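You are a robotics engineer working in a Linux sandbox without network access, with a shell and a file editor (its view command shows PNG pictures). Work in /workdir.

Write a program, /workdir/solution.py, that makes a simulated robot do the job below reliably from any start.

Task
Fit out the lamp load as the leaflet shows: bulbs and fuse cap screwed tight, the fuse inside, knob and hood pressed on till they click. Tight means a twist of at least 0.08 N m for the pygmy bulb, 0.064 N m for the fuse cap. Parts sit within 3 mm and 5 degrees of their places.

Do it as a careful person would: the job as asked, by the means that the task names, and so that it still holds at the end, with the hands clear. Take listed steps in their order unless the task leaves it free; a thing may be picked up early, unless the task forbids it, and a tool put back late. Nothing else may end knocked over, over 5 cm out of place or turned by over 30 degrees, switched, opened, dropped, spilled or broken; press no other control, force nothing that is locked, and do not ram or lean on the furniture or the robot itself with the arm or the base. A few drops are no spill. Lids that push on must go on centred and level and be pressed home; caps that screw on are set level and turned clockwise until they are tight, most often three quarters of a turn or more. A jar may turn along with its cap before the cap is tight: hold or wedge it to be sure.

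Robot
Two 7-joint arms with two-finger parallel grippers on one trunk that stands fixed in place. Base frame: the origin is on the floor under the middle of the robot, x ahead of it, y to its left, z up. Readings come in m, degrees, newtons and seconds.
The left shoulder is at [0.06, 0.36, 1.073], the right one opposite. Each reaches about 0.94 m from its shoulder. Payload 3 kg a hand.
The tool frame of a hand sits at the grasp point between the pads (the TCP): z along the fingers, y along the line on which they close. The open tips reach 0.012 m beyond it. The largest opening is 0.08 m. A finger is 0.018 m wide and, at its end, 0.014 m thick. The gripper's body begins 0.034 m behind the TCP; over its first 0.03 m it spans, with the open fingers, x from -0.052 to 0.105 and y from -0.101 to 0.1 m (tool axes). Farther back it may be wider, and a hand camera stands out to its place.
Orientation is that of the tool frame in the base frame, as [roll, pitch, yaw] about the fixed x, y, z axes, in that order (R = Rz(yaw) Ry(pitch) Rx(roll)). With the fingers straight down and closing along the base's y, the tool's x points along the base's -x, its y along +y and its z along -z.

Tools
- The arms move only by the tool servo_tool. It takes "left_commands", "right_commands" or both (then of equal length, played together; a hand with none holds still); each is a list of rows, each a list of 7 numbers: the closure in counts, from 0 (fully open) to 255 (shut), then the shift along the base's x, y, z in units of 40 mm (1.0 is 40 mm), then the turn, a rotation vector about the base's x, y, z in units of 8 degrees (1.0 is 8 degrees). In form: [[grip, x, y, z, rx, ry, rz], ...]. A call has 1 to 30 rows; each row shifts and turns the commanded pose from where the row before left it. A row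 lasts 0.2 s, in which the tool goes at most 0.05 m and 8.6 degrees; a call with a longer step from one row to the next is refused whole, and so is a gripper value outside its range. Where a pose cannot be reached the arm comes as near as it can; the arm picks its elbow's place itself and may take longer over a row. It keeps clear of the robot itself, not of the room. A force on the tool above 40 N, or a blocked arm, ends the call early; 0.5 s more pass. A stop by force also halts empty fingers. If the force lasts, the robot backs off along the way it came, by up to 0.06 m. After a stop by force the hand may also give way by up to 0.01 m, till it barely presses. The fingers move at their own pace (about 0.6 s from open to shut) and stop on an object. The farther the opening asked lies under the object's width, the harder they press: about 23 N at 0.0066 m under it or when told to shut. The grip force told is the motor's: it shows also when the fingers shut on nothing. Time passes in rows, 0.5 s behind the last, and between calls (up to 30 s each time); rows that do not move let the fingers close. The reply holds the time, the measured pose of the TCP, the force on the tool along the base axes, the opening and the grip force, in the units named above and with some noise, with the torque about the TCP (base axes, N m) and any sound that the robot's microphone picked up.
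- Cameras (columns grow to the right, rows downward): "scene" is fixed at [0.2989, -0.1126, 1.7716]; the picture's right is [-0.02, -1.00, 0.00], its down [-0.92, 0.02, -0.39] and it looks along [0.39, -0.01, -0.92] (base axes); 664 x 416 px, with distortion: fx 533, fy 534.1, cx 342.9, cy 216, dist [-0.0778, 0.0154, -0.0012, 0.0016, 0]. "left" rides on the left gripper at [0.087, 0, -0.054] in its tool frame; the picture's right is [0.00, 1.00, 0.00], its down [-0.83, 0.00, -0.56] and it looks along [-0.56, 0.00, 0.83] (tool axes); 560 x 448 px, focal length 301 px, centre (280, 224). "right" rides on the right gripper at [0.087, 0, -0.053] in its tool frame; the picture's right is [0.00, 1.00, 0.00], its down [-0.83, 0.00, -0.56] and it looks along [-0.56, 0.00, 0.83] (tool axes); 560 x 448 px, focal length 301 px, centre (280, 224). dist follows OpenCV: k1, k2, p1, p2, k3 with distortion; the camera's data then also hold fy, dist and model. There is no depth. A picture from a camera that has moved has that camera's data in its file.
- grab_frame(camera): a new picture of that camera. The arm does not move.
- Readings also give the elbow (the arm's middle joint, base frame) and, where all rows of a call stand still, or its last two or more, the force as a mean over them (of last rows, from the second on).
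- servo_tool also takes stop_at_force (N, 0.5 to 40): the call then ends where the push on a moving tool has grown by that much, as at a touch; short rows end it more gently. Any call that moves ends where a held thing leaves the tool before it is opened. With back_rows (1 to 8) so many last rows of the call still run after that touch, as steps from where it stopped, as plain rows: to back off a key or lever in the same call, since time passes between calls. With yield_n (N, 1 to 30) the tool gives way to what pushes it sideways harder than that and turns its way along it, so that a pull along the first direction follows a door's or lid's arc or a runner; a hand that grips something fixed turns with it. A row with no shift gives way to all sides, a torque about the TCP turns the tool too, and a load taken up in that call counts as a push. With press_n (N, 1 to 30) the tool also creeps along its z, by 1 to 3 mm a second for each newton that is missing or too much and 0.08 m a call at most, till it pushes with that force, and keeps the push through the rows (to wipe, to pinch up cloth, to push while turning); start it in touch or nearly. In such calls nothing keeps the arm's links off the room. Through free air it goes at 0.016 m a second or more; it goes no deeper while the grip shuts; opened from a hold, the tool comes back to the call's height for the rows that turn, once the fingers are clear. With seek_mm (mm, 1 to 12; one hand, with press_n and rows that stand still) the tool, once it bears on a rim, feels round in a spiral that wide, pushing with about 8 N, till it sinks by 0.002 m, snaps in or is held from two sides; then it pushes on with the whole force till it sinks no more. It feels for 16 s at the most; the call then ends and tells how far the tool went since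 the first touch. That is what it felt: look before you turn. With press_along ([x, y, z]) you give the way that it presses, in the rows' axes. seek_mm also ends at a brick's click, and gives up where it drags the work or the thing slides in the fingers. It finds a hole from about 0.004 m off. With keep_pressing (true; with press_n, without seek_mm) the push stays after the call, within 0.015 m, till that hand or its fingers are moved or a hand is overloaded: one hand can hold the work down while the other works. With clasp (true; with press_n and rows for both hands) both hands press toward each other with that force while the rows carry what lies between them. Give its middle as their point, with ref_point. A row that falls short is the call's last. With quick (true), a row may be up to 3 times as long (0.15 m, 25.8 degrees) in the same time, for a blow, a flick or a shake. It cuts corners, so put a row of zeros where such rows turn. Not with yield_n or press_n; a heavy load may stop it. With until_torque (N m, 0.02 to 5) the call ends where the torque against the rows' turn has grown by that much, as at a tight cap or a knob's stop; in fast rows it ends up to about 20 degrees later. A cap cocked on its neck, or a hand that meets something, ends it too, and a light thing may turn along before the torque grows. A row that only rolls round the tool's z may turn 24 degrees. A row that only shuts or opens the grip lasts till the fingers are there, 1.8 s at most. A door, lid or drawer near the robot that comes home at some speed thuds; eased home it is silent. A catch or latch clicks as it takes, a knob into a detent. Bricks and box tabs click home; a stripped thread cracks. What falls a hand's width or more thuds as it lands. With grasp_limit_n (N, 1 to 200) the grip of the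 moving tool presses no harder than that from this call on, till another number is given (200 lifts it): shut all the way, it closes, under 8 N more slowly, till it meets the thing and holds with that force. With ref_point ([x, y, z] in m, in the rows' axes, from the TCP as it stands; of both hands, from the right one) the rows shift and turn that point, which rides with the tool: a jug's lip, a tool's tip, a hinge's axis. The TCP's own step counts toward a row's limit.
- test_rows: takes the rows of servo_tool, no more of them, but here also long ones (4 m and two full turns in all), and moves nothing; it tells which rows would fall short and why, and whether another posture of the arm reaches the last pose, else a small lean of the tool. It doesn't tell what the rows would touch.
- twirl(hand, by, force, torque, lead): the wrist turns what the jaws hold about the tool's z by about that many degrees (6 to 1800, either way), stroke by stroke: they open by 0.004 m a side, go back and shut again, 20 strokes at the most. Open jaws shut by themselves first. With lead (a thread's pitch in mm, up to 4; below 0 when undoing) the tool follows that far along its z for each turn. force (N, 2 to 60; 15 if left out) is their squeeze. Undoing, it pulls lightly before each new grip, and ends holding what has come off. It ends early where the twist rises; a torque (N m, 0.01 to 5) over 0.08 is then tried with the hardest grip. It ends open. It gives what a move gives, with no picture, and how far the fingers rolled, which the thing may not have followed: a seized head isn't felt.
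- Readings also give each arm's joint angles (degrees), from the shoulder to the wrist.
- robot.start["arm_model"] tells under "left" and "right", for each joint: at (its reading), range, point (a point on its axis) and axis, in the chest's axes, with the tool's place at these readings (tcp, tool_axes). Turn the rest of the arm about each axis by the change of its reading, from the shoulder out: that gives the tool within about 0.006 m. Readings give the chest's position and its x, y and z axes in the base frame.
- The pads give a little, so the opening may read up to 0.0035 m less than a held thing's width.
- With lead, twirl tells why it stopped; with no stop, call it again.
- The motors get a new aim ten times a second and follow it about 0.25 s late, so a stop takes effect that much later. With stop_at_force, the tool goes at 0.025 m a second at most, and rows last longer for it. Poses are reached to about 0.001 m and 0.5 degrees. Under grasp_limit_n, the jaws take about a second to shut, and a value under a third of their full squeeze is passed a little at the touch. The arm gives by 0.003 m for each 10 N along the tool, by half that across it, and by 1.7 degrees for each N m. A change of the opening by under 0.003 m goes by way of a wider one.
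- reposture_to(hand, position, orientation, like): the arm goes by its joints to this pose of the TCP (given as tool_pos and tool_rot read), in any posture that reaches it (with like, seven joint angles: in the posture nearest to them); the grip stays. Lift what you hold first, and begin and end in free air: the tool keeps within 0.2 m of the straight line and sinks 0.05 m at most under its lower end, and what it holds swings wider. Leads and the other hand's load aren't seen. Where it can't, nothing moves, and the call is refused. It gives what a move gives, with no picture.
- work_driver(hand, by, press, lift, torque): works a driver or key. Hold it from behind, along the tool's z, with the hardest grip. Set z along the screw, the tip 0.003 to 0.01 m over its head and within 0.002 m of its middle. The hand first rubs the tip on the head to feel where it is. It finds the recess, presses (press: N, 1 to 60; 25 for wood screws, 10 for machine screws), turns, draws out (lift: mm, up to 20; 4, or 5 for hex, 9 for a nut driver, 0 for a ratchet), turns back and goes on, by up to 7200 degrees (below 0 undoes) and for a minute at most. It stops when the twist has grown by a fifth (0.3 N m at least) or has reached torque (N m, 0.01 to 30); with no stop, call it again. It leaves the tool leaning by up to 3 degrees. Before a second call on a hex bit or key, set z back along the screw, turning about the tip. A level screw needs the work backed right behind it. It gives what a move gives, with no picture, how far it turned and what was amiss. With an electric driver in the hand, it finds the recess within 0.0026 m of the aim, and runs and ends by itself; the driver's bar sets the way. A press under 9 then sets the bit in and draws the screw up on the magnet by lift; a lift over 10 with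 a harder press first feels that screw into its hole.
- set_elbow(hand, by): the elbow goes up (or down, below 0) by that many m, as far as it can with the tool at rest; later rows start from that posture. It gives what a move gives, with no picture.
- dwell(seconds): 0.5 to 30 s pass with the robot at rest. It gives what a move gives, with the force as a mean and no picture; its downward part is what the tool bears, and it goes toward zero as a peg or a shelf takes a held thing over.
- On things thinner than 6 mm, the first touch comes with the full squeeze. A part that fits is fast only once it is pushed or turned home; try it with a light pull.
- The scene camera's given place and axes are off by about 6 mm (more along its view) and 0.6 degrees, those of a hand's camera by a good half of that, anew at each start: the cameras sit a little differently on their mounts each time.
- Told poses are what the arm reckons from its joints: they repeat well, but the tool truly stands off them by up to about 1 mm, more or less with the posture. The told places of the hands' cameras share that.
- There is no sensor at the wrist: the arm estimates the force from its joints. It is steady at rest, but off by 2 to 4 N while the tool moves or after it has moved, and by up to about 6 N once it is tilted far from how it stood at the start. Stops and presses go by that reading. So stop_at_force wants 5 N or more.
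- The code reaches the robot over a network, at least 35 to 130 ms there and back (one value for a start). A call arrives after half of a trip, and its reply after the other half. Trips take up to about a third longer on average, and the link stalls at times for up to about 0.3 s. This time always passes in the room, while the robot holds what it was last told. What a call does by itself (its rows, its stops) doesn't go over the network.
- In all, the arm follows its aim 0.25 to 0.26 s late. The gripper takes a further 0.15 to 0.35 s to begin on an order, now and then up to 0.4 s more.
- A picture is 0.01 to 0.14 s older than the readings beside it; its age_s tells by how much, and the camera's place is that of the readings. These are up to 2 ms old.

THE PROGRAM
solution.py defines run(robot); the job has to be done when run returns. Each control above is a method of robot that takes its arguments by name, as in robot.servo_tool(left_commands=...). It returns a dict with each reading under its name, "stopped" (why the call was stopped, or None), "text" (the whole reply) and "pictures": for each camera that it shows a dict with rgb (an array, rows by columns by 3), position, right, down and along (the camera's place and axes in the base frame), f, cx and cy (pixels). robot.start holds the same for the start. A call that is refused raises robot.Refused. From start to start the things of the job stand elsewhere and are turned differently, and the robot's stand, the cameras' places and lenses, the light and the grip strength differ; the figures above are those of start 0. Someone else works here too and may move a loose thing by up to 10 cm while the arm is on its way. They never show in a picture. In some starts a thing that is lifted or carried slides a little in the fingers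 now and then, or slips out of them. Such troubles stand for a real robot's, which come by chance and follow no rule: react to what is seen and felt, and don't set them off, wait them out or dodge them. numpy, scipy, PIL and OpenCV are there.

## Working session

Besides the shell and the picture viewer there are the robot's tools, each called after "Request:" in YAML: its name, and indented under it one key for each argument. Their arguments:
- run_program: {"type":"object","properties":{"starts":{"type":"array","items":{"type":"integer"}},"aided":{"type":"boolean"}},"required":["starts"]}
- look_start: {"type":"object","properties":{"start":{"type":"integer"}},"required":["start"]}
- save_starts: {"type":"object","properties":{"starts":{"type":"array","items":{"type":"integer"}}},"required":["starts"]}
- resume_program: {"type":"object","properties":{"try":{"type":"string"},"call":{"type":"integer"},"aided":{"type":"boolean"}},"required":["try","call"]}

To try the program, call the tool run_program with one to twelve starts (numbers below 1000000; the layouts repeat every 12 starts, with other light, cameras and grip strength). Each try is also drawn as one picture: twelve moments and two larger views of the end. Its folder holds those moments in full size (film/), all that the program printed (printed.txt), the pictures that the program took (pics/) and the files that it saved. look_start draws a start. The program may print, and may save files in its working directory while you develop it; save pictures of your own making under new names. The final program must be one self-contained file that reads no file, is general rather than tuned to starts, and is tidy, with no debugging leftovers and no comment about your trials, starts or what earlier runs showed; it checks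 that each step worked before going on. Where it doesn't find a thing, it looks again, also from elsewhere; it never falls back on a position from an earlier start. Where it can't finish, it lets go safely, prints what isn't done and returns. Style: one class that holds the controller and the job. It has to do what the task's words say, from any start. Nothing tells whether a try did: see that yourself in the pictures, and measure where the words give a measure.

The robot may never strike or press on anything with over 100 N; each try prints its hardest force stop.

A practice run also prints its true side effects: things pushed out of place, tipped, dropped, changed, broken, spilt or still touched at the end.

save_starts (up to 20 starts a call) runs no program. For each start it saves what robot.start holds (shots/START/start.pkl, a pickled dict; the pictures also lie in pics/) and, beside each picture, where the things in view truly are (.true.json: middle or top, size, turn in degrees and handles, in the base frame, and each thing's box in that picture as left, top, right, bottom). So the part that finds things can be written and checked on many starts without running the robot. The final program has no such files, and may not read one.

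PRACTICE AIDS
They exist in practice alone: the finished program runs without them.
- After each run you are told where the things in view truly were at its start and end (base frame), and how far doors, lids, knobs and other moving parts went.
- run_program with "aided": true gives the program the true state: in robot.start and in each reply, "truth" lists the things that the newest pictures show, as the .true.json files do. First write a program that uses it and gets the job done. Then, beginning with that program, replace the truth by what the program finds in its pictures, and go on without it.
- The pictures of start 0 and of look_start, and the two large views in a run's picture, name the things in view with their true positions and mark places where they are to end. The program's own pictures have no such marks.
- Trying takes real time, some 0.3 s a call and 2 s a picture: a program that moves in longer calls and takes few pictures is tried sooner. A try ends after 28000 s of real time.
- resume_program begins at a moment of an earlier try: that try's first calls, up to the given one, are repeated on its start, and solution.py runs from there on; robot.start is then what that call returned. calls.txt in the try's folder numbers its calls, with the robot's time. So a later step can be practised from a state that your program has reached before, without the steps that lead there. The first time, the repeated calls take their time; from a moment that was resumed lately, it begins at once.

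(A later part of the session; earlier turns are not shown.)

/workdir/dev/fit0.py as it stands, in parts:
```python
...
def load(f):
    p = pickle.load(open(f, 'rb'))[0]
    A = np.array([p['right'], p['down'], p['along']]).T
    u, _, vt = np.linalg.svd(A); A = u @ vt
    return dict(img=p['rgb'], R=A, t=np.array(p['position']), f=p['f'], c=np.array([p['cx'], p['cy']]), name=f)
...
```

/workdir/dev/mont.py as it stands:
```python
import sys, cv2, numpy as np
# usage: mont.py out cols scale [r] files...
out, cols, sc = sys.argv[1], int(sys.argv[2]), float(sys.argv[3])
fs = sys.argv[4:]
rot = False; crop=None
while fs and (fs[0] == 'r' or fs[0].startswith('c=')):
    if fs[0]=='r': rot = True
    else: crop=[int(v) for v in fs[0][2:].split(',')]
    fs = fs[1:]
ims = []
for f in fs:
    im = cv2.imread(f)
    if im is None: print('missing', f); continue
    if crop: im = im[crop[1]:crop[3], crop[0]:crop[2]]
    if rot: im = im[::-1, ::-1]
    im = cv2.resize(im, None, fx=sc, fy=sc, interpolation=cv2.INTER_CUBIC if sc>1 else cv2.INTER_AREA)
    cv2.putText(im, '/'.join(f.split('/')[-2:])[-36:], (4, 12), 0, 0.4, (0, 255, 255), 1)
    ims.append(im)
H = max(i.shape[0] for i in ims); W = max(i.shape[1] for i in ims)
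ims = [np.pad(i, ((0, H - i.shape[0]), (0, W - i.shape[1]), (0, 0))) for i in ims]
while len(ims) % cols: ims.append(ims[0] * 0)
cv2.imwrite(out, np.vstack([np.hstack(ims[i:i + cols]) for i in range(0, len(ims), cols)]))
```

View /tmp/a.png

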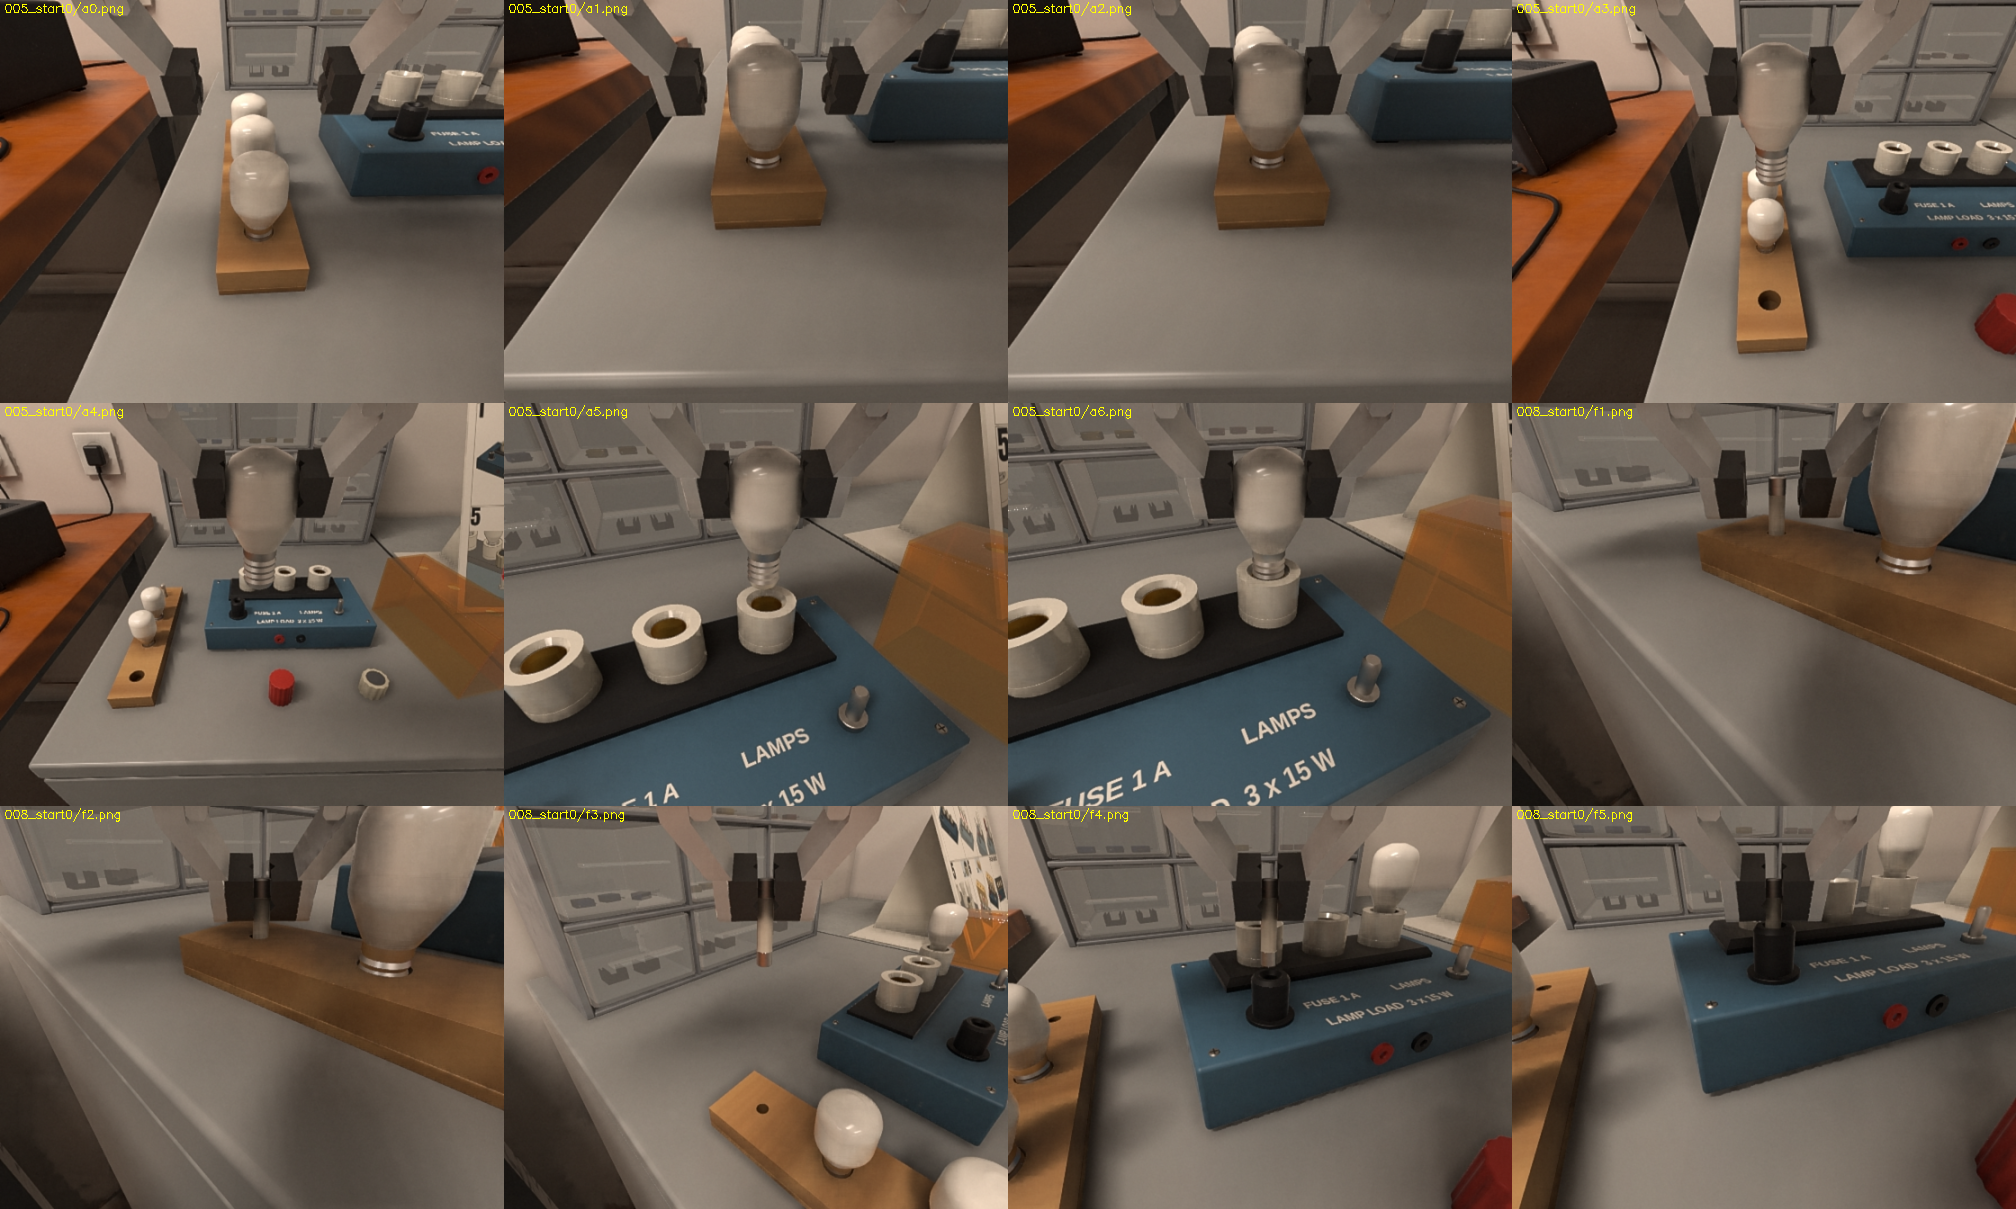

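```bash
cd /workdir; python3 dev/mont.py /tmp/a.png 4 0.9 r runs/008_start0/c{1,2,3,4}.png runs/009_start0/k{1,3,4,6}.png runs/009_start0/h{1,3,5,6}.png
```

```text
(no output)
```

View /tmp/a.png

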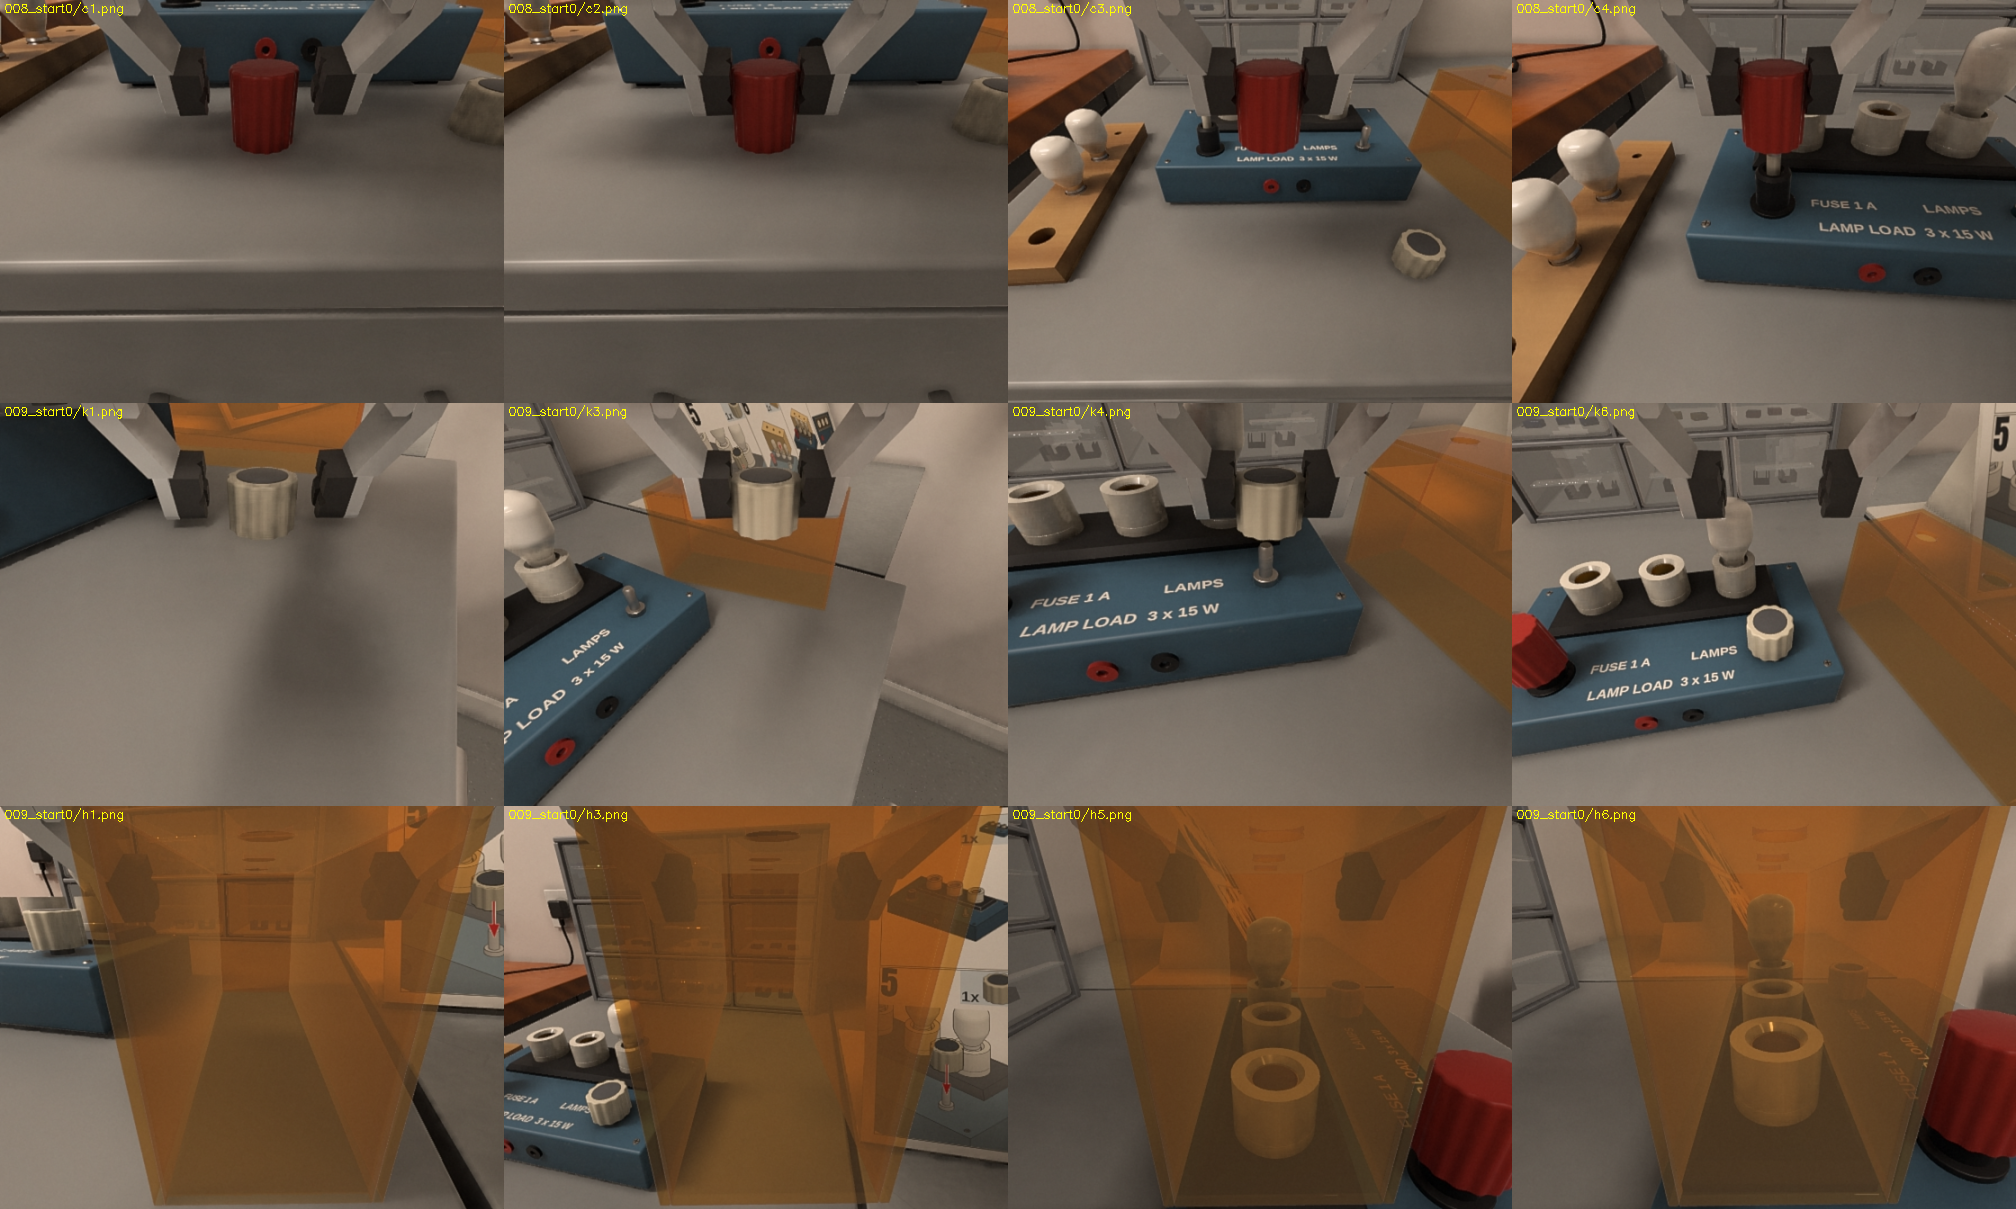

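```bash
cd /workdir; python3 - <<'E'
import json,glob
S={}
for i in range(12):
    for t in json.load(open(f'runs/010_start{i}/truth.json')):
        if 'size' in t: S.setdefault(t['name'],set()).add(tuple(t['size']))
for k,v in S.items(): print(k,v)
for i in range(12):
    for f in glob.glob(f'shots/{i}/pics/*.true.json'):
        d=json.load(open(f)); d=d if isinstance(d,list) else d.get('things',d)
        x=[(t['centre'],t['yaw']) for t in d if 'leaf' in t['name']]
        if x: print(i,x); break
E
python3 dev/mont.py /tmp/a.png 2 3 r c=150,130,410,420 runs/005_start0/r0.png runs/005_start0/a4.png; python3 dev/mont.py /tmp/b.png 2 1.5 r runs/005_start0/r0.png runs/005_start0/r1.png; ls runs/003_start0
```

```text
slim fuse {(0.006, 0.006, 0.032)}
pygmy bulb {(0.026, 0.025, 0.054)}
fuse cap {(0.024, 0.024, 0.027)}
cream knob {(0.025, 0.025, 0.018)}
amber hood {(0.148, 0.053, 0.08)}
lamp load case {(0.19, 0.105, 0.065)}
bulb rack {(0.04, 0.19, 0.016)}
film capacitor {(0.018, 0.022, 0.007)}
heat sink {(0.024, 0.022, 0.014)}
leaflet {(0.42, 0.193, 0.265)}
1 [([0.899, -0.383, 0.873], -90.0)]
3 [([0.867, -0.382, 0.873], -91.0)]
7 [([0.91, -0.381, 0.873], -90.0)]
8 [([0.931, -0.383, 0.873], -92.0)]
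9 [([0.902, -0.387, 0.873], -90.0)]
10 [([0.81, -0.384, 0.873], -91.0)]
11 [([0.87, -0.384, 0.873], -88.0)]
calls.txt
film
film.png
leaf0.pkl
leaf0.png
leaf1.pkl
leaf1.png
leaf2.pkl
leaf2.png
leaf3.pkl
leaf3.png
leaf_all.pkl
leaf_all.png
pics
printed.txt
solution.py
v0.pkl
v0.png
v1.pkl
v1.png
v2.pkl
v2.png
v3.pkl
v3.png
v4.pkl
v4.png
```

View /tmp/a.png

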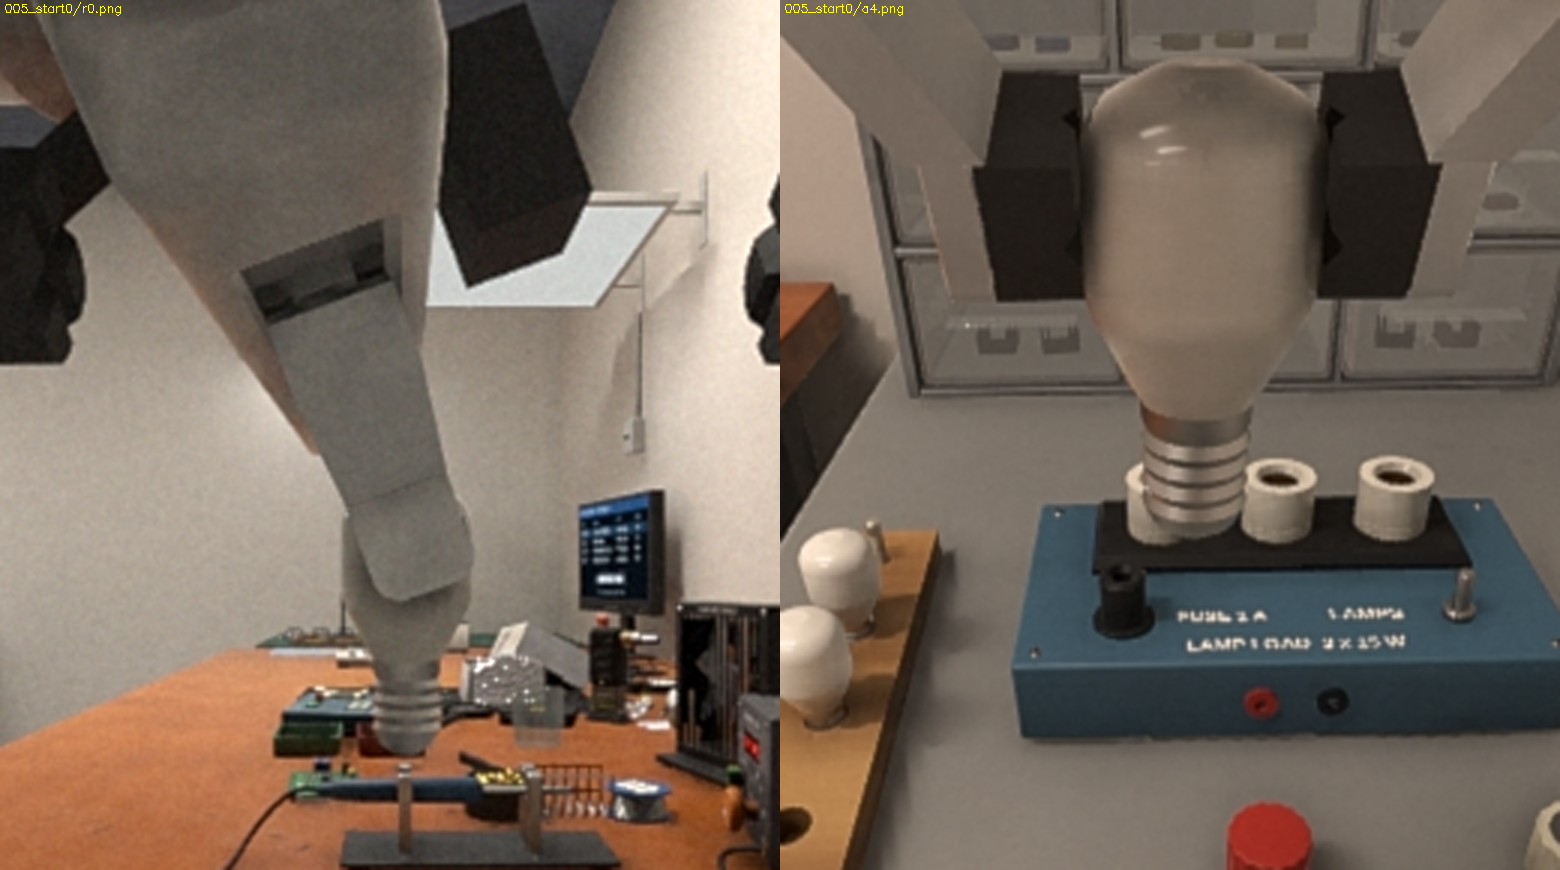

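```bash
mkdir -p /workdir/dev/src; cd /workdir/dev/src; cat > a_geom.py <<'E'
"""Fit out the lamp load: three bulbs, the fuse, its cap, the knob and the hood.

The left arm does the job with its hand camera. Every thing is modelled as a few convex
pieces, which serve to find it in pictures, to tell what hides it, and to keep the hand clear.
Poses are 4 x 4 matrices in metres; shapes are written in millimetres.
"""
from types import SimpleNamespace as Record

import cv2
import numpy as np
from numpy.linalg import inv, norm
from scipy.optimize import least_squares
from scipy.spatial import ConvexHull
from scipy.spatial.transform import Rotation

MM = 1e-3
DEG = np.pi / 180
UP = np.array([0.0, 0.0, 1.0])


# ---------------------------------------------------------------- poses

def frame(position=(0, 0, 0), rotation=np.eye(3)):
    pose = np.eye(4)
    pose[:3, :3], pose[:3, 3] = rotation, position
    return pose


def shift(x=0.0, y=0.0, z=0.0):
    return frame((x, y, z))


def rotation_by(vector):
    return cv2.Rodrigues(np.array(vector, float))[0]


def turn(x=0.0, y=0.0, z=0.0):
    return frame(rotation=rotation_by(np.array([x, y, z]) * DEG))


def nudge(pose, step):
    """The pose shifted by step[:3] and turned about its own origin by step[3:]."""
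    return frame(pose[:3, 3] + step[:3], rotation_by(step[3:]) @ pose[:3, :3])


def step_between(start, end):
    vector = Rotation.from_matrix(end[:3, :3] @ start[:3, :3].T).as_rotvec()
    return np.r_[end[:3, 3] - start[:3, 3], vector]


def apply(pose, points):
    return np.asarray(points) @ pose[:3, :3].T + pose[:3, 3]


def hand_down(yaw, lean):
    """Fingers down and closing along y, leant forward by lean, then turned by yaw."""
    return turn(z=yaw) @ turn(y=180 - lean)


def heading(pose):
    return np.arctan2(-pose[0, 1], pose[1, 1]) / DEG


def tilt(pose):
    return np.arccos(np.clip(pose[2, 2], -1, 1)) / DEG


# ---------------------------------------------------------------- shapes

def lathe(*profile, x=0.0, y=0.0):
    """Points of a round body from (radius, height) pairs."""
    angle = np.arange(32) * np.pi / 16
    return np.vstack([np.c_[x + r * np.cos(angle), y + r * np.sin(angle), np.full(32, z)]
                      for r, z in profile])


def block(xs, ys, zs):
    return np.array([(x, y, z) for x in xs for y in ys for z in zs], float)


def skin(points, triangles, spacing):
    """Evenly spread points on a surface of triangles."""
    found = []
    for a, b, c in points[triangles]:
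        n = int(max(norm(b - a), norm(c - a), norm(c - b)) / spacing) + 1
        i, j = np.nonzero(np.add.outer(np.arange(n + 1), np.arange(n + 1)) <= n)
        found.append(a + (np.outer(i, b - a) + np.outer(j, c - a)) / n)
    found = np.vstack(found)
    return found[np.unique(np.round(found / spacing), axis=0, return_index=True)[1]]


def shape(solids, marks=(), spacing=3.0):
    """A thing's model: convex solids, and flat marks whose outlines show on it."""
    solids = [np.asarray(points) * MM for points in solids]
    hulls = [ConvexHull(points) for points in solids]
    corners = np.vstack(solids)
    return Record(
        outlines=solids + [np.asarray(points) * MM for points in marks],
        planes=[np.unique(hull.equations.round(6), axis=0) for hull in hulls],
        bounds=[(points.min(0), points.max(0)) for points in solids],
        skin=np.vstack([skin(p, h.simplices, spacing * MM) for p, h in zip(solids, hulls)]),
        corners=corners, middle=(corners.min(0) + corners.max(0)) / 2, height=corners[:, 2].max())


SOCKETS = [(21.8, -44.0), (21.8, 44.0), (21.8, 0.0)]
HOLDER = (-29.4, 57.9)
SHAFT = (-29.5, -58.3)
RACK_HOLES = [-70.5, -23.5, 23.5, 70.5]

CASE = shape(
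    [block((-51.2, 51.2), (-94, 94), (1, 37)),
     np.vstack([block((-1.4, 44.2), (-70.8, 70.8), (37, 42)), block((0.6, 42.2), (-68.8, 68.8), (44,))]),
     lathe((7.8, 38.7), (7.8, 55.5), x=HOLDER[0], y=HOLDER[1]),
     lathe((10.9, 37), (10.9, 38.7), x=HOLDER[0], y=HOLDER[1]),
     lathe((2.9, 41), (2.9, 54.2), (2.3, 55.2), x=SHAFT[0], y=SHAFT[1]),
     lathe((5.25, 37), (5.25, 41), x=SHAFT[0], y=SHAFT[1])]
    + [lathe((13.55, 44), (13.55, 65), x=x, y=y) for x, y in SOCKETS],
    [lathe((13.55, 65), x=x, y=y) for x, y in SOCKETS])
RACK = shape([block((-95, 95), (-20, 20), (0, 16))], [block((-95, 95), (-20, 20), (16,))])
BULB = shape([lathe((6.6, 18), (12.75, 31), (12.75, 46), (11.5, 50), (7, 53), (2, 54)),
              lathe((4.5, 0), (6.6, 3.5), (6.6, 18))])
FUSE = shape([lathe((3, 0), (3, 32))], spacing=2)
CAP = shape([lathe((12, 0), (12, 27))])
KNOB = shape([lathe((12.4, 0), (12.4, 18))], [lathe((9, 18))])
HOOD = shape([block((-74, 74), (-26.5, 26.5), (0, 80))], spacing=4)
E
cat > b_vision.py <<'E'


# ---------------------------------------------------------------- pictures

def project(view, camera, points):
    seen = (points - camera[:3, 3]) @ camera[:3, :3]
    return view.centre + view.focal * seen[..., :2] / np.maximum(seen[..., 2:], 0.003)


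def within(view, pixels, border):
    return ((pixels >= border) & (pixels < np.array(view.image.shape[1::-1]) - border)).all(-1)


def hidden(eye, points, bodies):
    """Which points lie behind one of the (shape, pose) bodies, seen from the eye."""
    rays = points - eye
    ends = points - rays / norm(rays, axis=1, keepdims=True) * 2.5 * MM
    blocked = np.zeros(len(points), bool)
    for model, pose in bodies:
        start, local = apply(inv(pose), eye), apply(inv(pose), ends)
        for planes, (low, high) in zip(model.planes, model.bounds):
            near = np.flatnonzero(((np.minimum(start, local) < high + MM)
                                   & (np.maximum(start, local) > low - MM)).all(1) & ~blocked)
            a = planes[:, :3] @ start + planes[:, 3] - 0.5 * MM
            b = local[near] @ planes[:, :3].T + planes[:, 3] - 0.5 * MM
            crossing = a / np.where(a == b, 1e-12, a - b)
            enter = np.where((a > 0) & (b <= 0), crossing, 0).max(1)
            leave = np.where((a <= 0) & (b > 0), crossing, 1).min(1)
            blocked[near] = (enter < leave) & ~((a > 0) & (b > 0)).any(1)
    return blocked


def trace(view, camera, model, pose, others=(), spacing=3.0):
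    """Visible points on a thing's outlines, in its own frame, with their normals in the picture."""
    points, normals = [], []
    for piece in model.outlines:
        pixels = project(view, camera, apply(pose, piece))
        depth = np.maximum(apply(inv(camera) @ pose, piece)[:, 2], 0.003)
        a = cv2.convexHull(pixels.astype(np.float32), returnPoints=False).ravel()
        b = np.roll(a, -1)
        side = pixels[b] - pixels[a]
        length = norm(side, axis=1) + 1e-9
        run = np.r_[0, np.cumsum(length)]
        gap = max(spacing, run[-1] / 200)
        along = np.arange(gap / 2, run[-1], gap)
        k = np.searchsorted(run, along) - 1
        share = (along - run[k]) / length[k]
        share = share * depth[a[k]] / (share * depth[a[k]] + (1 - share) * depth[b[k]])
        points.append(piece[a[k]] + share[:, None] * (piece[b[k]] - piece[a[k]]))
        normals.append(np.c_[side[k, 1], -side[k, 0]] / length[k, None])
    points, normals = np.vstack(points), np.vstack(normals)
    keep = within(view, project(view, camera, apply(pose, points)), 6)
    keep[keep] = ~hidden(camera[:3, 3], apply(pose, points[keep]), [(model, pose), *others])
    return points[keep], normals[keep]


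def nearest_edges(image, pixels, normals, reach):
    """For each pixel, how far along its normal the most likely edge lies, and its strength."""
    steps = np.arange(-reach - 1.5, reach + 1.51, 0.25)
    tangents = normals[:, ::-1] * (-1, 1)
    profile = 0
    for aside in (-1, 0, 1):
        spots = (pixels + aside * tangents)[:, None] + steps[:, None] * normals[:, None]
        profile = profile + cv2.remap(image, spots.astype(np.float32), None, cv2.INTER_CUBIC) / 3
    slope, steps = norm(profile[:, 6:] - profile[:, :-6], axis=2), steps[3:-3]
    left, mid, right = slope[:, :-2], slope[:, 1:-1], slope[:, 2:]
    merit = np.sqrt(mid) * np.exp(-0.5 * (steps[1:-1] / reach) ** 2) * ((mid >= left) & (mid > right))
    best = (np.arange(len(pixels)), merit.argmax(1))
    bend = np.minimum(left[best] - 2 * mid[best] + right[best], -1e-9)
    offsets = steps[1:-1][best[1]] + 0.125 * (left[best] - right[best]) / bend
    return offsets, mid[best] * (merit[best] > 0)


def edge_maps(view):
    """Eight maps that tell, direction by direction, how clear an edge runs near each pixel."""
    if view.edges is None:
        dx, dy = (cv2.Sobel(view.image, -1, *order) * 0.1875 for order in ((1, 0), (0, 1)))
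        slopes = [norm(dx * np.cos(a) + dy * np.sin(a), axis=2) for a in np.arange(8) * np.pi / 8]
        view.edges = np.array([cv2.dilate(np.clip((slopes[k] - 1.5 * slopes[k - 4]) / (slopes[k] + 6), 0, 1),
                                          np.ones((3, 3))) for k in range(8)])
    return view.edges


def tints(view, grey):
    """Masks of the colours that tell the things apart; grey is the colour of the worktop."""
    red, green, blue = np.log((view.image + 4) / (grey + 4)).transpose(2, 0, 1)
    around = cv2.medianBlur(view.image[..., 1].astype(np.uint8), 61).astype(np.float32)
    lighter = np.log((view.image[..., 1] + 4) / (around + 4))
    plain = (red - blue < 0.4) & (blue - red < 0.2)
    return dict(blue=blue - red > 0.35,
                red=(red - green > 0.7) & (red - green > 2.5 * (green - blue)),
                brown=(red - blue > 0.45) & (red - green < 1.6 * (green - blue)),
                pale=plain & (lighter > 0.12),
                plain=plain & (np.abs(lighter) > 0.12))
E
cd /workdir; cat > dev/off.py <<'E'
"""offline helpers"""
import sys, json, glob, pickle, time
sys.path.insert(0, '/workdir/dev')
import numpy as np, cv2
def picture(f):
    if f.endswith('.pkl'): return pickle.load(open(f, 'rb'))[0]
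    p = json.load(open(f[:-4] + '.json')); p['rgb'] = cv2.imread(f)[:, :, ::-1]; return p
def survey_files(i): return sorted(glob.glob(f'/workdir/runs/010_start{i}/pics/*_left.png'))[1:]
def truth(i): return json.load(open(f'/workdir/runs/010_start{i}/truth.json'))
E
python3 - <<'E'
import sys; sys.path.insert(0,'dev')
from off import *
exec(open('dev/src/a_geom.py').read()+open('dev/src/b_vision.py').read())
ims=[]
for i in (0,3,5,10):
    p=picture(survey_files(i)[0]); v=Record(image=cv2.GaussianBlur(p['rgb'].astype(np.float32),(0,0),0.6),edges=None)
    grey=np.median(v.image.reshape(-1,3),0); print(grey)
    t=tints(v,grey); im=np.zeros((448,560,3),np.uint8)
    for k,c in dict(plain=(90,90,90),pale=(255,255,255),blue=(255,0,0),red=(0,0,255),brown=(0,160,255)).items(): im[t[k]]=c
    ims.append(np.vstack([im[::-1,::-1],cv2.cvtColor((edge_maps(v).max(0)*255).astype(np.uint8),cv2.COLOR_GRAY2BGR)[::-1,::-1]]))
cv2.imwrite('/tmp/a.png',np.hstack(ims))
E
```

```text
[105.86888  87.72074  78.39134]
[112.469055  99.51297   92.31387 ]
[89.76019  82.622894 78.85557 ]
[83.15065  78.733406 78.19627 ]
```

View /tmp/a.png

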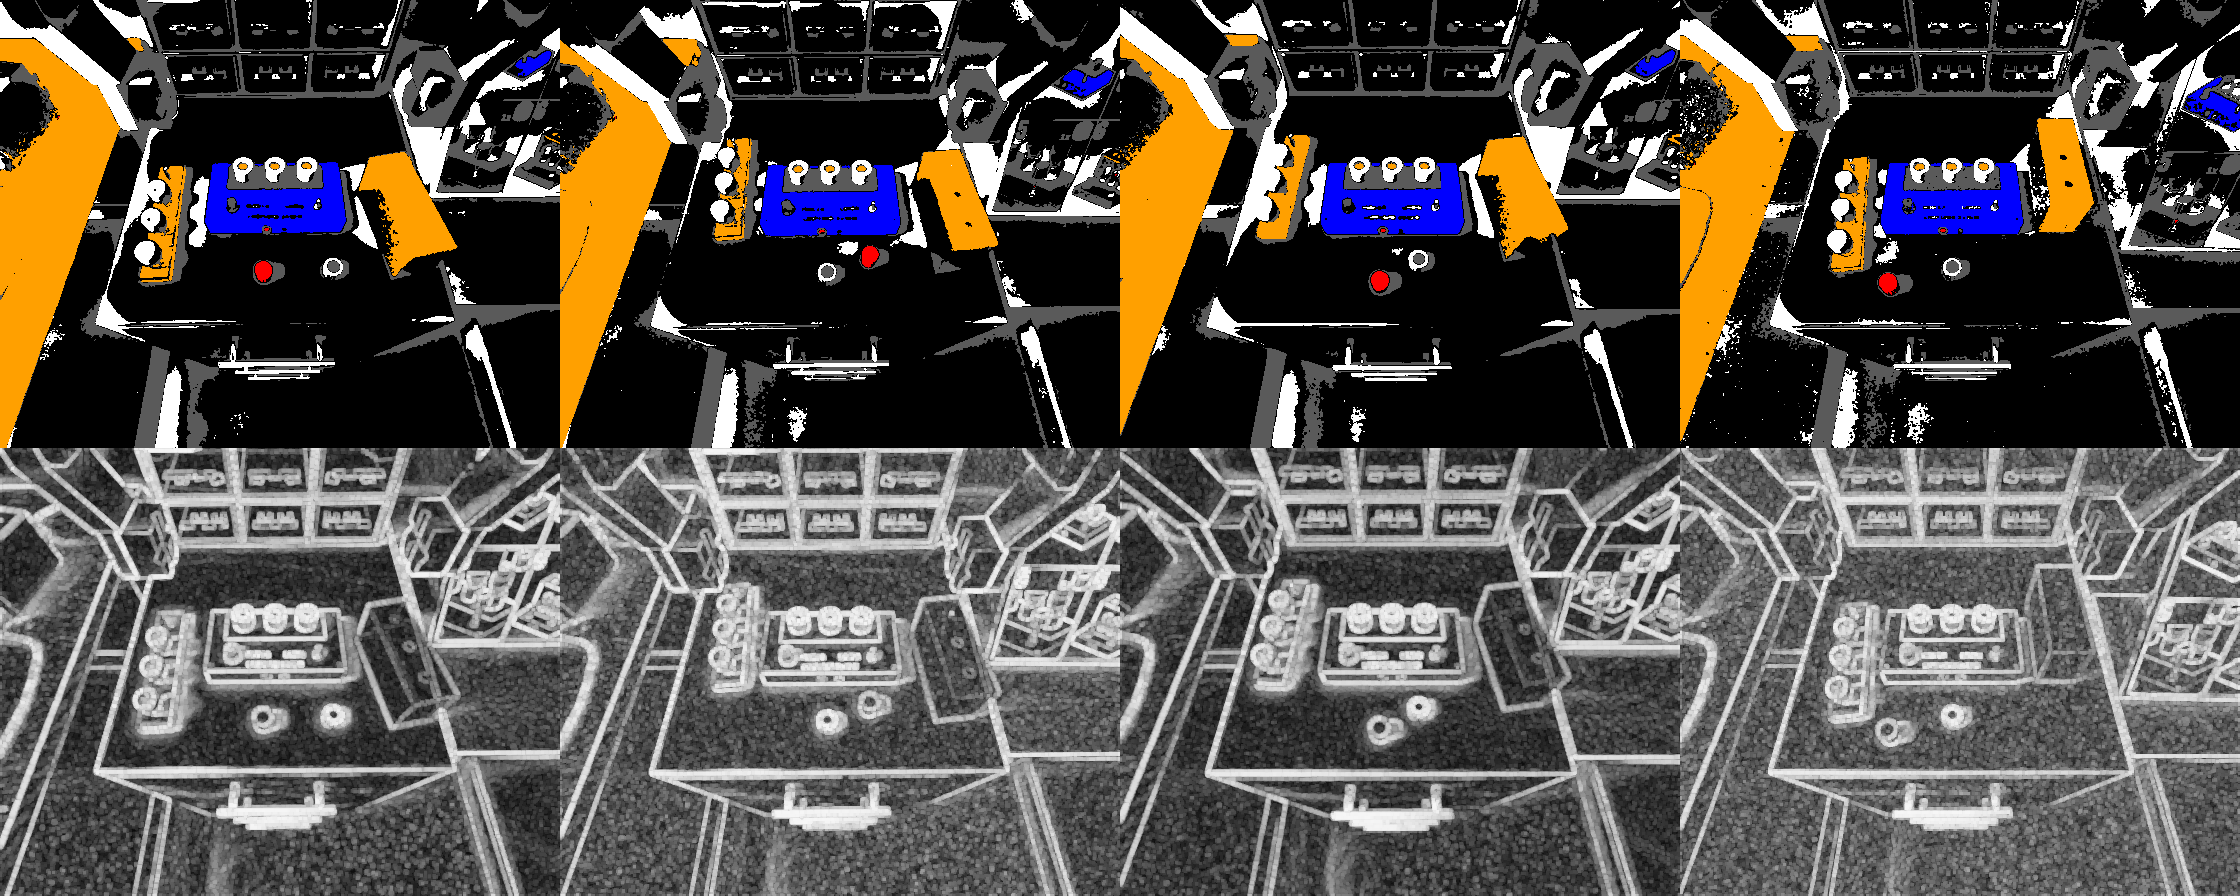

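```bash
cd /workdir/dev/src; python3 - <<'E'
s=open('a_geom.py').read()
s+='''
LEAFLET = shape([np.vstack([block((0, 193), (-420, 0), (0,)), block((130,), (-420, 0), (265,))])],
                [np.vstack([block((0,), (-420, 0), (0,)), block((130,), (-420, 0), (265,))])], spacing=8)

FINGER = shape([block((-10, 10), (0, 14), (-7, 12)),
                np.vstack([block((-10, 10), (7, 14.5), (-6,)), block((-13, 13), (17, 27), (-22,))]),
                np.vstack([block((-13, 13), (17, 27), (-22,)), block((-13, 13), (10, 30), (-35,))])])
PALM = shape([block((-22, 22), (-101, 101), (-105, -34)),
              block((-52, -22), (-18, 18), (-83, -45)),
              block((74, 113), (-19, 19), (-86, -47)),
              block((22, 90), (-10, 10), (-105, -70)),
              lathe((48, -105), (48, -150)),
              lathe((75, -150), (75, -270))], spacing=20)


def hand_bodies(tool, opening):
    """The gripper's (shape, pose) bodies."""
    return [(FINGER, tool @ shift(y=opening / 2)), (FINGER, tool @ turn(z=180) @ shift(y=opening / 2)),
            (PALM, tool)]
'''
open('a_geom.py','w').write(s)
s=open('b_vision.py').read()
a=s.index('def edge_maps'); 
s=s[:a]+'''def read_picture(picture):
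    """A picture with its camera, and maps that tell for eight directions how clear its edges are."""
    axes = np.array([picture['right'], picture['down'], picture['along']]).T
    image = cv2.GaussianBlur(picture['rgb'].astype(np.float32), (0, 0), 0.6)
    dx, dy = (cv2.Sobel(image, -1, *order) * 0.1875 for order in ((1, 0), (0, 1)))
    slopes = [norm(dx * np.cos(a) + dy * np.sin(a), axis=2) for a in np.arange(8, dtype=np.float32) * (np.pi / 8)]
    grain = float(np.median(slopes[0]))
    edges = [np.clip((slopes[k] - slopes[k - 4] - grain) / (slopes[k] + 5), 0, 1) for k in range(8)]
    return Record(image=image, grain=grain, edges=np.array([cv2.dilate(e, np.ones((3, 3))) for e in edges]),
                  camera=frame(picture['position'], Rotation.from_matrix(axes).as_matrix()),
                  focal=picture['f'], centre=np.array([picture['cx'], picture['cy']]) - 0.5)


def tints(view, grey):
    """Masks of the colours that tell the things apart; grey is the colour of the worktop."""
    red, green, blue = np.log((view.image + 4) / (grey + 4)).transpose(2, 0, 1)
    around = cv2.medianBlur(view.image[..., 1].astype(np.uint8), 41).astype(np.float32)
    lighter = np.log((view.image[..., 1] + 4) / (around + 4))
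    plain = (red - blue < 0.4) & (blue - red < 0.2)
    return dict(blue=blue - red > 0.35,
                red=(red - green > 0.7) & (red - green > 2.5 * (green - blue)),
                brown=(red - blue > 0.3) & (red - green < 1.6 * (green - blue)),
                pale=plain & (lighter > 0.12),
                plain=plain & (np.abs(lighter) > 0.1))


def leeway(pose, millimetres, degrees, pivot=None):
    """How far a pose may be off: spreads along and about the pivot frame's axes, as steps of the pose."""
    pivot = frame(pose[:3, 3]) if pivot is None else pivot
    axes, arm = pivot[:3, :3], pose[:3, 3] - pivot[:3, 3]
    steps = np.block([[axes, np.cross(axes.T, arm).T], [np.zeros((3, 3)), axes]])
    return steps * np.r_[np.multiply(millimetres, MM), np.multiply(degrees, DEG)]


def fit(model, start, freedom, views, others, mount, reaches, mount_freedom=np.zeros(6)):
    """Fit a model's outlines to the edges of some views, and the camera's mount too if that is free.

    Gives the pose, the mount, the share of the visible outline that lies on edges and its length.
    """
    def unpack(x):
        return nudge(start, freedom @ x[:6]), mount @ nudge(np.eye(4), mount_freedom * x[6:])

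    def misses(x):
        pose, mounted = unpack(x)
        return np.concatenate([((project(view, view.camera @ mounted, apply(pose, points)) - found) * normals).sum(1)
                               for view, points, normals, found in matches])

    x = np.zeros(12)
    free = np.flatnonzero(np.r_[norm(freedom, axis=0), mount_freedom])
    for reach in reaches:
        pose, mounted = unpack(x)
        matches, clear, scale = [], [], []
        for view in views:
            camera = view.camera @ mounted
            points, normals = trace(view, camera, model, pose, view.hand + others)
            if len(points):
                pixels = project(view, camera, apply(pose, points))
                offsets, strength = nearest_edges(view.image, pixels, normals, reach)
                matches.append((view, points, normals, pixels + offsets[:, None] * normals))
                clear.append(np.clip((strength - 2 * view.grain - 1) / 6, 0, 1))
                scale.append(0.3 + 0.15 * MM * view.focal / norm(apply(pose, points) - camera[:3, 3], axis=1))
        if not matches:
            return Record(pose=start, mount=mount, support=0.0, seen=0)
        clear, scale = np.concatenate(clear), np.concatenate(scale)
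        miss = misses(x)
        slopes = np.array([(misses(x + 0.01 * np.eye(12)[k]) - miss) / 0.01 for k in free]).T
        step = np.zeros(len(free))
        for width in (reach / 2, reach / 3, reach / 4, reach / 6, reach / 6):
            weight = clear / (2 * scale) ** 2 / (1 + ((miss + slopes @ step) / np.maximum(scale, width)) ** 2)
            step = -np.linalg.solve((slopes.T * weight) @ slopes + np.eye(len(free)),
                                    (slopes.T * weight) @ miss + x[free])
        x[free] += step
    pose, mounted = unpack(x)
    return Record(pose=pose, mount=mounted, seen=len(clear),
                  support=float(np.mean(clear * (np.abs(misses(x)) < 2 * scale))))


def scan(model, stances, spots, view, camera, others):
    """Try a model in each stance at each spot; the best fitting poses, best first, with their scores."""
    results = []
    cells = np.floor(spots / (0.05, 0.05, 0.005))
    for cell in np.unique(cells, axis=0):
        local = spots[(cells == cell).all(1)]
        for stance in stances:
            points, normals = trace(view, camera, model, frame(local.mean(0)) @ stance, others, 4)
            if len(points) < 8:
                continue
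            some = slice(None, None, len(points) // 80 + 1)
            ways = np.round(np.arctan2(normals[some, 1], normals[some, 0]) * 8 / np.pi).astype(int) % 8
            pixels = project(view, camera, local[:, None] + apply(stance, points[some]))
            u, v = np.clip(np.round(pixels), 0, np.array(view.image.shape[1::-1]) - 1).astype(int).T
            scores = view.edges[ways[:, None], v, u].sum(0) / (len(ways) + 3)
            results.append((scores.max(), frame(local[scores.argmax()]) @ stance))
    return sorted(results, key=lambda result: -result[0])


def fit_to_blob(model, contour, view, camera):
    """The upright poses in which a model's silhouette best matches a blob's hull."""
    angle = np.arange(24) * np.pi / 12
    ways = np.array([np.cos(angle), np.sin(angle)])

    def placed(x):
        return frame(x[:3]) @ turn(z=x[3] / DEG)

    def misses(x):
        return (project(view, camera, apply(placed(x), model)) @ ways).max(0) - (contour @ ways).max(0)

    ray = camera[:3, :3] @ np.r_[(contour.mean(0) - view.centre) / view.focal, 1]
    middle = camera[:3, 3] + ray * view.focal * norm(np.ptp(model, axis=0)) / norm(np.ptp(contour, axis=0))
    best = min((least_squares(misses, np.r_[middle, yaw * DEG], x_scale=(1, 1, 1, 10)) for yaw in (0, 45, 90, 135)),
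               key=lambda result: result.cost)
    return [placed(best.x), placed(best.x) @ turn(z=180)]
'''
open('b_vision.py','w').write(s)
E
cd /workdir; cat >> dev/off.py <<'E'
exec(open('/workdir/dev/src/a_geom.py').read() + open('/workdir/dev/src/b_vision.py').read())
_s = pickle.load(open('/workdir/shots/0/start.pkl', 'rb'))
CAM = inv(frame(_s['left_tool_pos'], Rotation.from_euler('xyz', _s['left_tool_rot'], degrees=True).as_matrix())) @ read_picture(_s['pictures']['left']).camera
def load(f, opening=0.08):
    v = read_picture(picture(f)); v.tool = v.camera @ inv(CAM); v.hand = hand_bodies(v.tool, opening)[:2]; return v
def draw(view, mount, items, sc=2, others=(), rot=True, hand=True):
    im = cv2.resize(np.clip(view.image[:, :, ::-1] * 1.3, 0, 255).astype(np.uint8), None, fx=sc, fy=sc, interpolation=cv2.INTER_CUBIC)
    cam = view.camera @ mount
    for model, pose in items:
        pts, n = trace(view, cam, model, pose, [o for o in list(others) + (view.hand if hand else []) if o[1] is not pose], 3)
        for u, v in (project(view, cam, apply(pose, pts)) + 0.5) * sc - 0.5:
            cv2.circle(im, (int(u * 16), int(v * 16)), 12, (0, 255, 0), -1, cv2.LINE_AA, 4)
    return im[::-1, ::-1] if rot else im
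def fmt(T): return '(%.1f %.1f %.1f) yaw %.2f tilt %.2f' % (*(T[:3, 3] * 1e3), heading(T), tilt(T))
def fm(m): s = step_between(np.eye(4), m); return str((s[:3] * 1e3).round(2)) + str((s[3:] / DEG).round(2))
E
cat > dev/t1.py <<'E'
from off import *
print(CAM.round(4))
out = {}
for i in range(12):
    t0 = time.time()
    views = [load(f) for f in survey_files(i)]
    v = views[0]; I = np.eye(4)
    m = tints(v, np.median(v.image.reshape(-1, 3), 0))['blue']
    cs = sorted(cv2.findContours(m.astype(np.uint8), cv2.RETR_EXTERNAL, cv2.CHAIN_APPROX_NONE)[0], key=cv2.contourArea)[::-1]
    t1 = time.time()
    res = [fit(CASE, p, leeway(p, (10, 10, 20), (1, 1, 4)), [v], [], I, (6, 4, 3, 2)) for p in fit_to_blob(CASE.outlines[0], cs[0][:, 0].astype(float), v, v.camera)]
    r = max(res, key=lambda r: r.support)
    print(i, [round(r.support, 2) for r in res], fmt(r.pose))
    p = frame(r.pose[:3, 3]) @ turn(z=heading(r.pose))
    t2 = time.time()
    r = fit(CASE, p, leeway(p, (10, 10, 10), (0.1, 0.1, 3)), views, [], I, (14, 10, 7, 5, 3, 2, 2), np.r_[[4 * MM] * 3, [0.6 * DEG] * 3])
    print('   ', round(r.support, 2), r.seen, fmt(r.pose), fm(r.mount), 'time %.1f %.1f %.1f' % (t1 - t0, t2 - t1, time.time() - t2))
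    out[i] = (r.pose, r.mount)
    if i == 0: cv2.imwrite('/tmp/a.png', draw(views[3], r.mount, [(CASE, r.pose)] + views[3].hand, 3, hand=False))
pickle.dump(out, open('/workdir/dev/cal.pkl', 'wb'))
E
cd dev; python3 t1.py
```

```text
[[ 1.500e-03 -8.272e-01 -5.619e-01  8.620e-02]
 [ 1.000e+00  1.900e-03 -1.000e-04  3.000e-04]
 [ 1.100e-03 -5.619e-01  8.272e-01 -5.300e-02]
 [ 0.000e+00  0.000e+00  0.000e+00  1.000e+00]]
0 [0.47, 0.97] (797.8 57.9 739.3) yaw 0.70 tilt 0.12
    0.93 2394 (795.4 60.2 739.4) yaw 0.15 tilt 0.01 [ 3.62 -2.8  -0.57][-0.13 -0.14  0.51] time 0.3 0.1 0.2
1 [0.91, 0.51] (792.7 53.3 736.6) yaw 0.49 tilt 0.31
    0.89 2399 (795.0 59.9 740.8) yaw 0.26 tilt 0.09 [ 1.94 -0.23 -1.47][-0.57  0.67  0.27] time 0.3 0.0 0.2
2 [0.52, 0.93] (794.7 59.0 739.5) yaw -0.10 tilt 0.44
    0.92 2423 (795.8 60.6 738.4) yaw 0.00 tilt 0.05 [ 0.63 -1.54  3.29][-0.31  0.1  -0.15] time 0.2 0.0 0.2
3 [0.96, 0.5] (796.2 64.1 735.2) yaw 0.35 tilt 0.30
    0.93 2337 (796.2 60.8 740.2) yaw 0.10 tilt 0.10 [-0.65  1.93 -3.33][-0.09 -0.31  0.12] time 0.2 0.0 0.2
4 [0.51, 0.96] (797.7 62.2 742.0) yaw 0.10 tilt 0.16
    0.93 2366 (795.7 61.1 740.5) yaw 0.12 tilt 0.06 [-2.74 -1.99  2.09][0.03 0.24 0.08] time 0.2 0.1 0.2
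5 [0.5, 0.97] (792.4 61.3 745.2) yaw 0.20 tilt 0.09
    0.92 2469 (795.2 59.7 738.9) yaw -0.25 tilt 0.10 [ 0.17 -0.55  7.95][-0.04 -0.22  0.42] time 0.2 0.1 0.2
6 [0.49, 0.98] (795.6 64.2 739.9) yaw 0.39 tilt 0.21
    0.92 2424 (794.6 60.6 739.9) yaw -0.10 tilt 0.16 [-1.21  1.04  0.44][ 0.21 -0.3   0.4 ] time 0.2 0.0 0.2
7 [0.44, 0.87] (797.6 59.4 740.3) yaw -0.16 tilt 0.14
    0.9 2406 (795.3 58.9 739.0) yaw -0.17 tilt 0.09 [ 1.05 -1.07  0.52][ 0.17 -0.25  0.06] time 0.2 0.0 0.2
8 [0.97, 0.53] (793.6 61.9 738.2) yaw -0.39 tilt 0.35
    0.92 2361 (795.1 60.4 738.5) yaw -0.04 tilt 0.05 [-1.89  0.76  1.1 ][-0.14  0.01 -0.51] time 0.2 0.0 0.2
9 [0.49, 0.92] (800.0 61.2 737.5) yaw -0.23 tilt 0.38
    0.91 2385 (795.1 59.8 737.5) yaw -0.07 tilt 0.06 [-0.32 -3.47 -1.55][ 0.05 -0.17 -0.48] time 0.2 0.1 0.2
10 [0.49, 0.97] (793.7 60.8 741.5) yaw 0.11 tilt 0.19
    0.92 2378 (795.0 59.9 740.7) yaw 0.05 tilt 0.06 [-1.25  0.19  2.39][-0.07  0.07  0.08] time 0.2 0.0 0.2
11 [0.94, 0.48] (797.1 59.2 741.8) yaw 0.27 tilt 0.28
    0.92 2360 (794.8 59.2 738.3) yaw -0.04 tilt 0.06 [-2.42 -3.32  3.24][0.03 0.33 0.23] time 0.2 0.1 0.2
```

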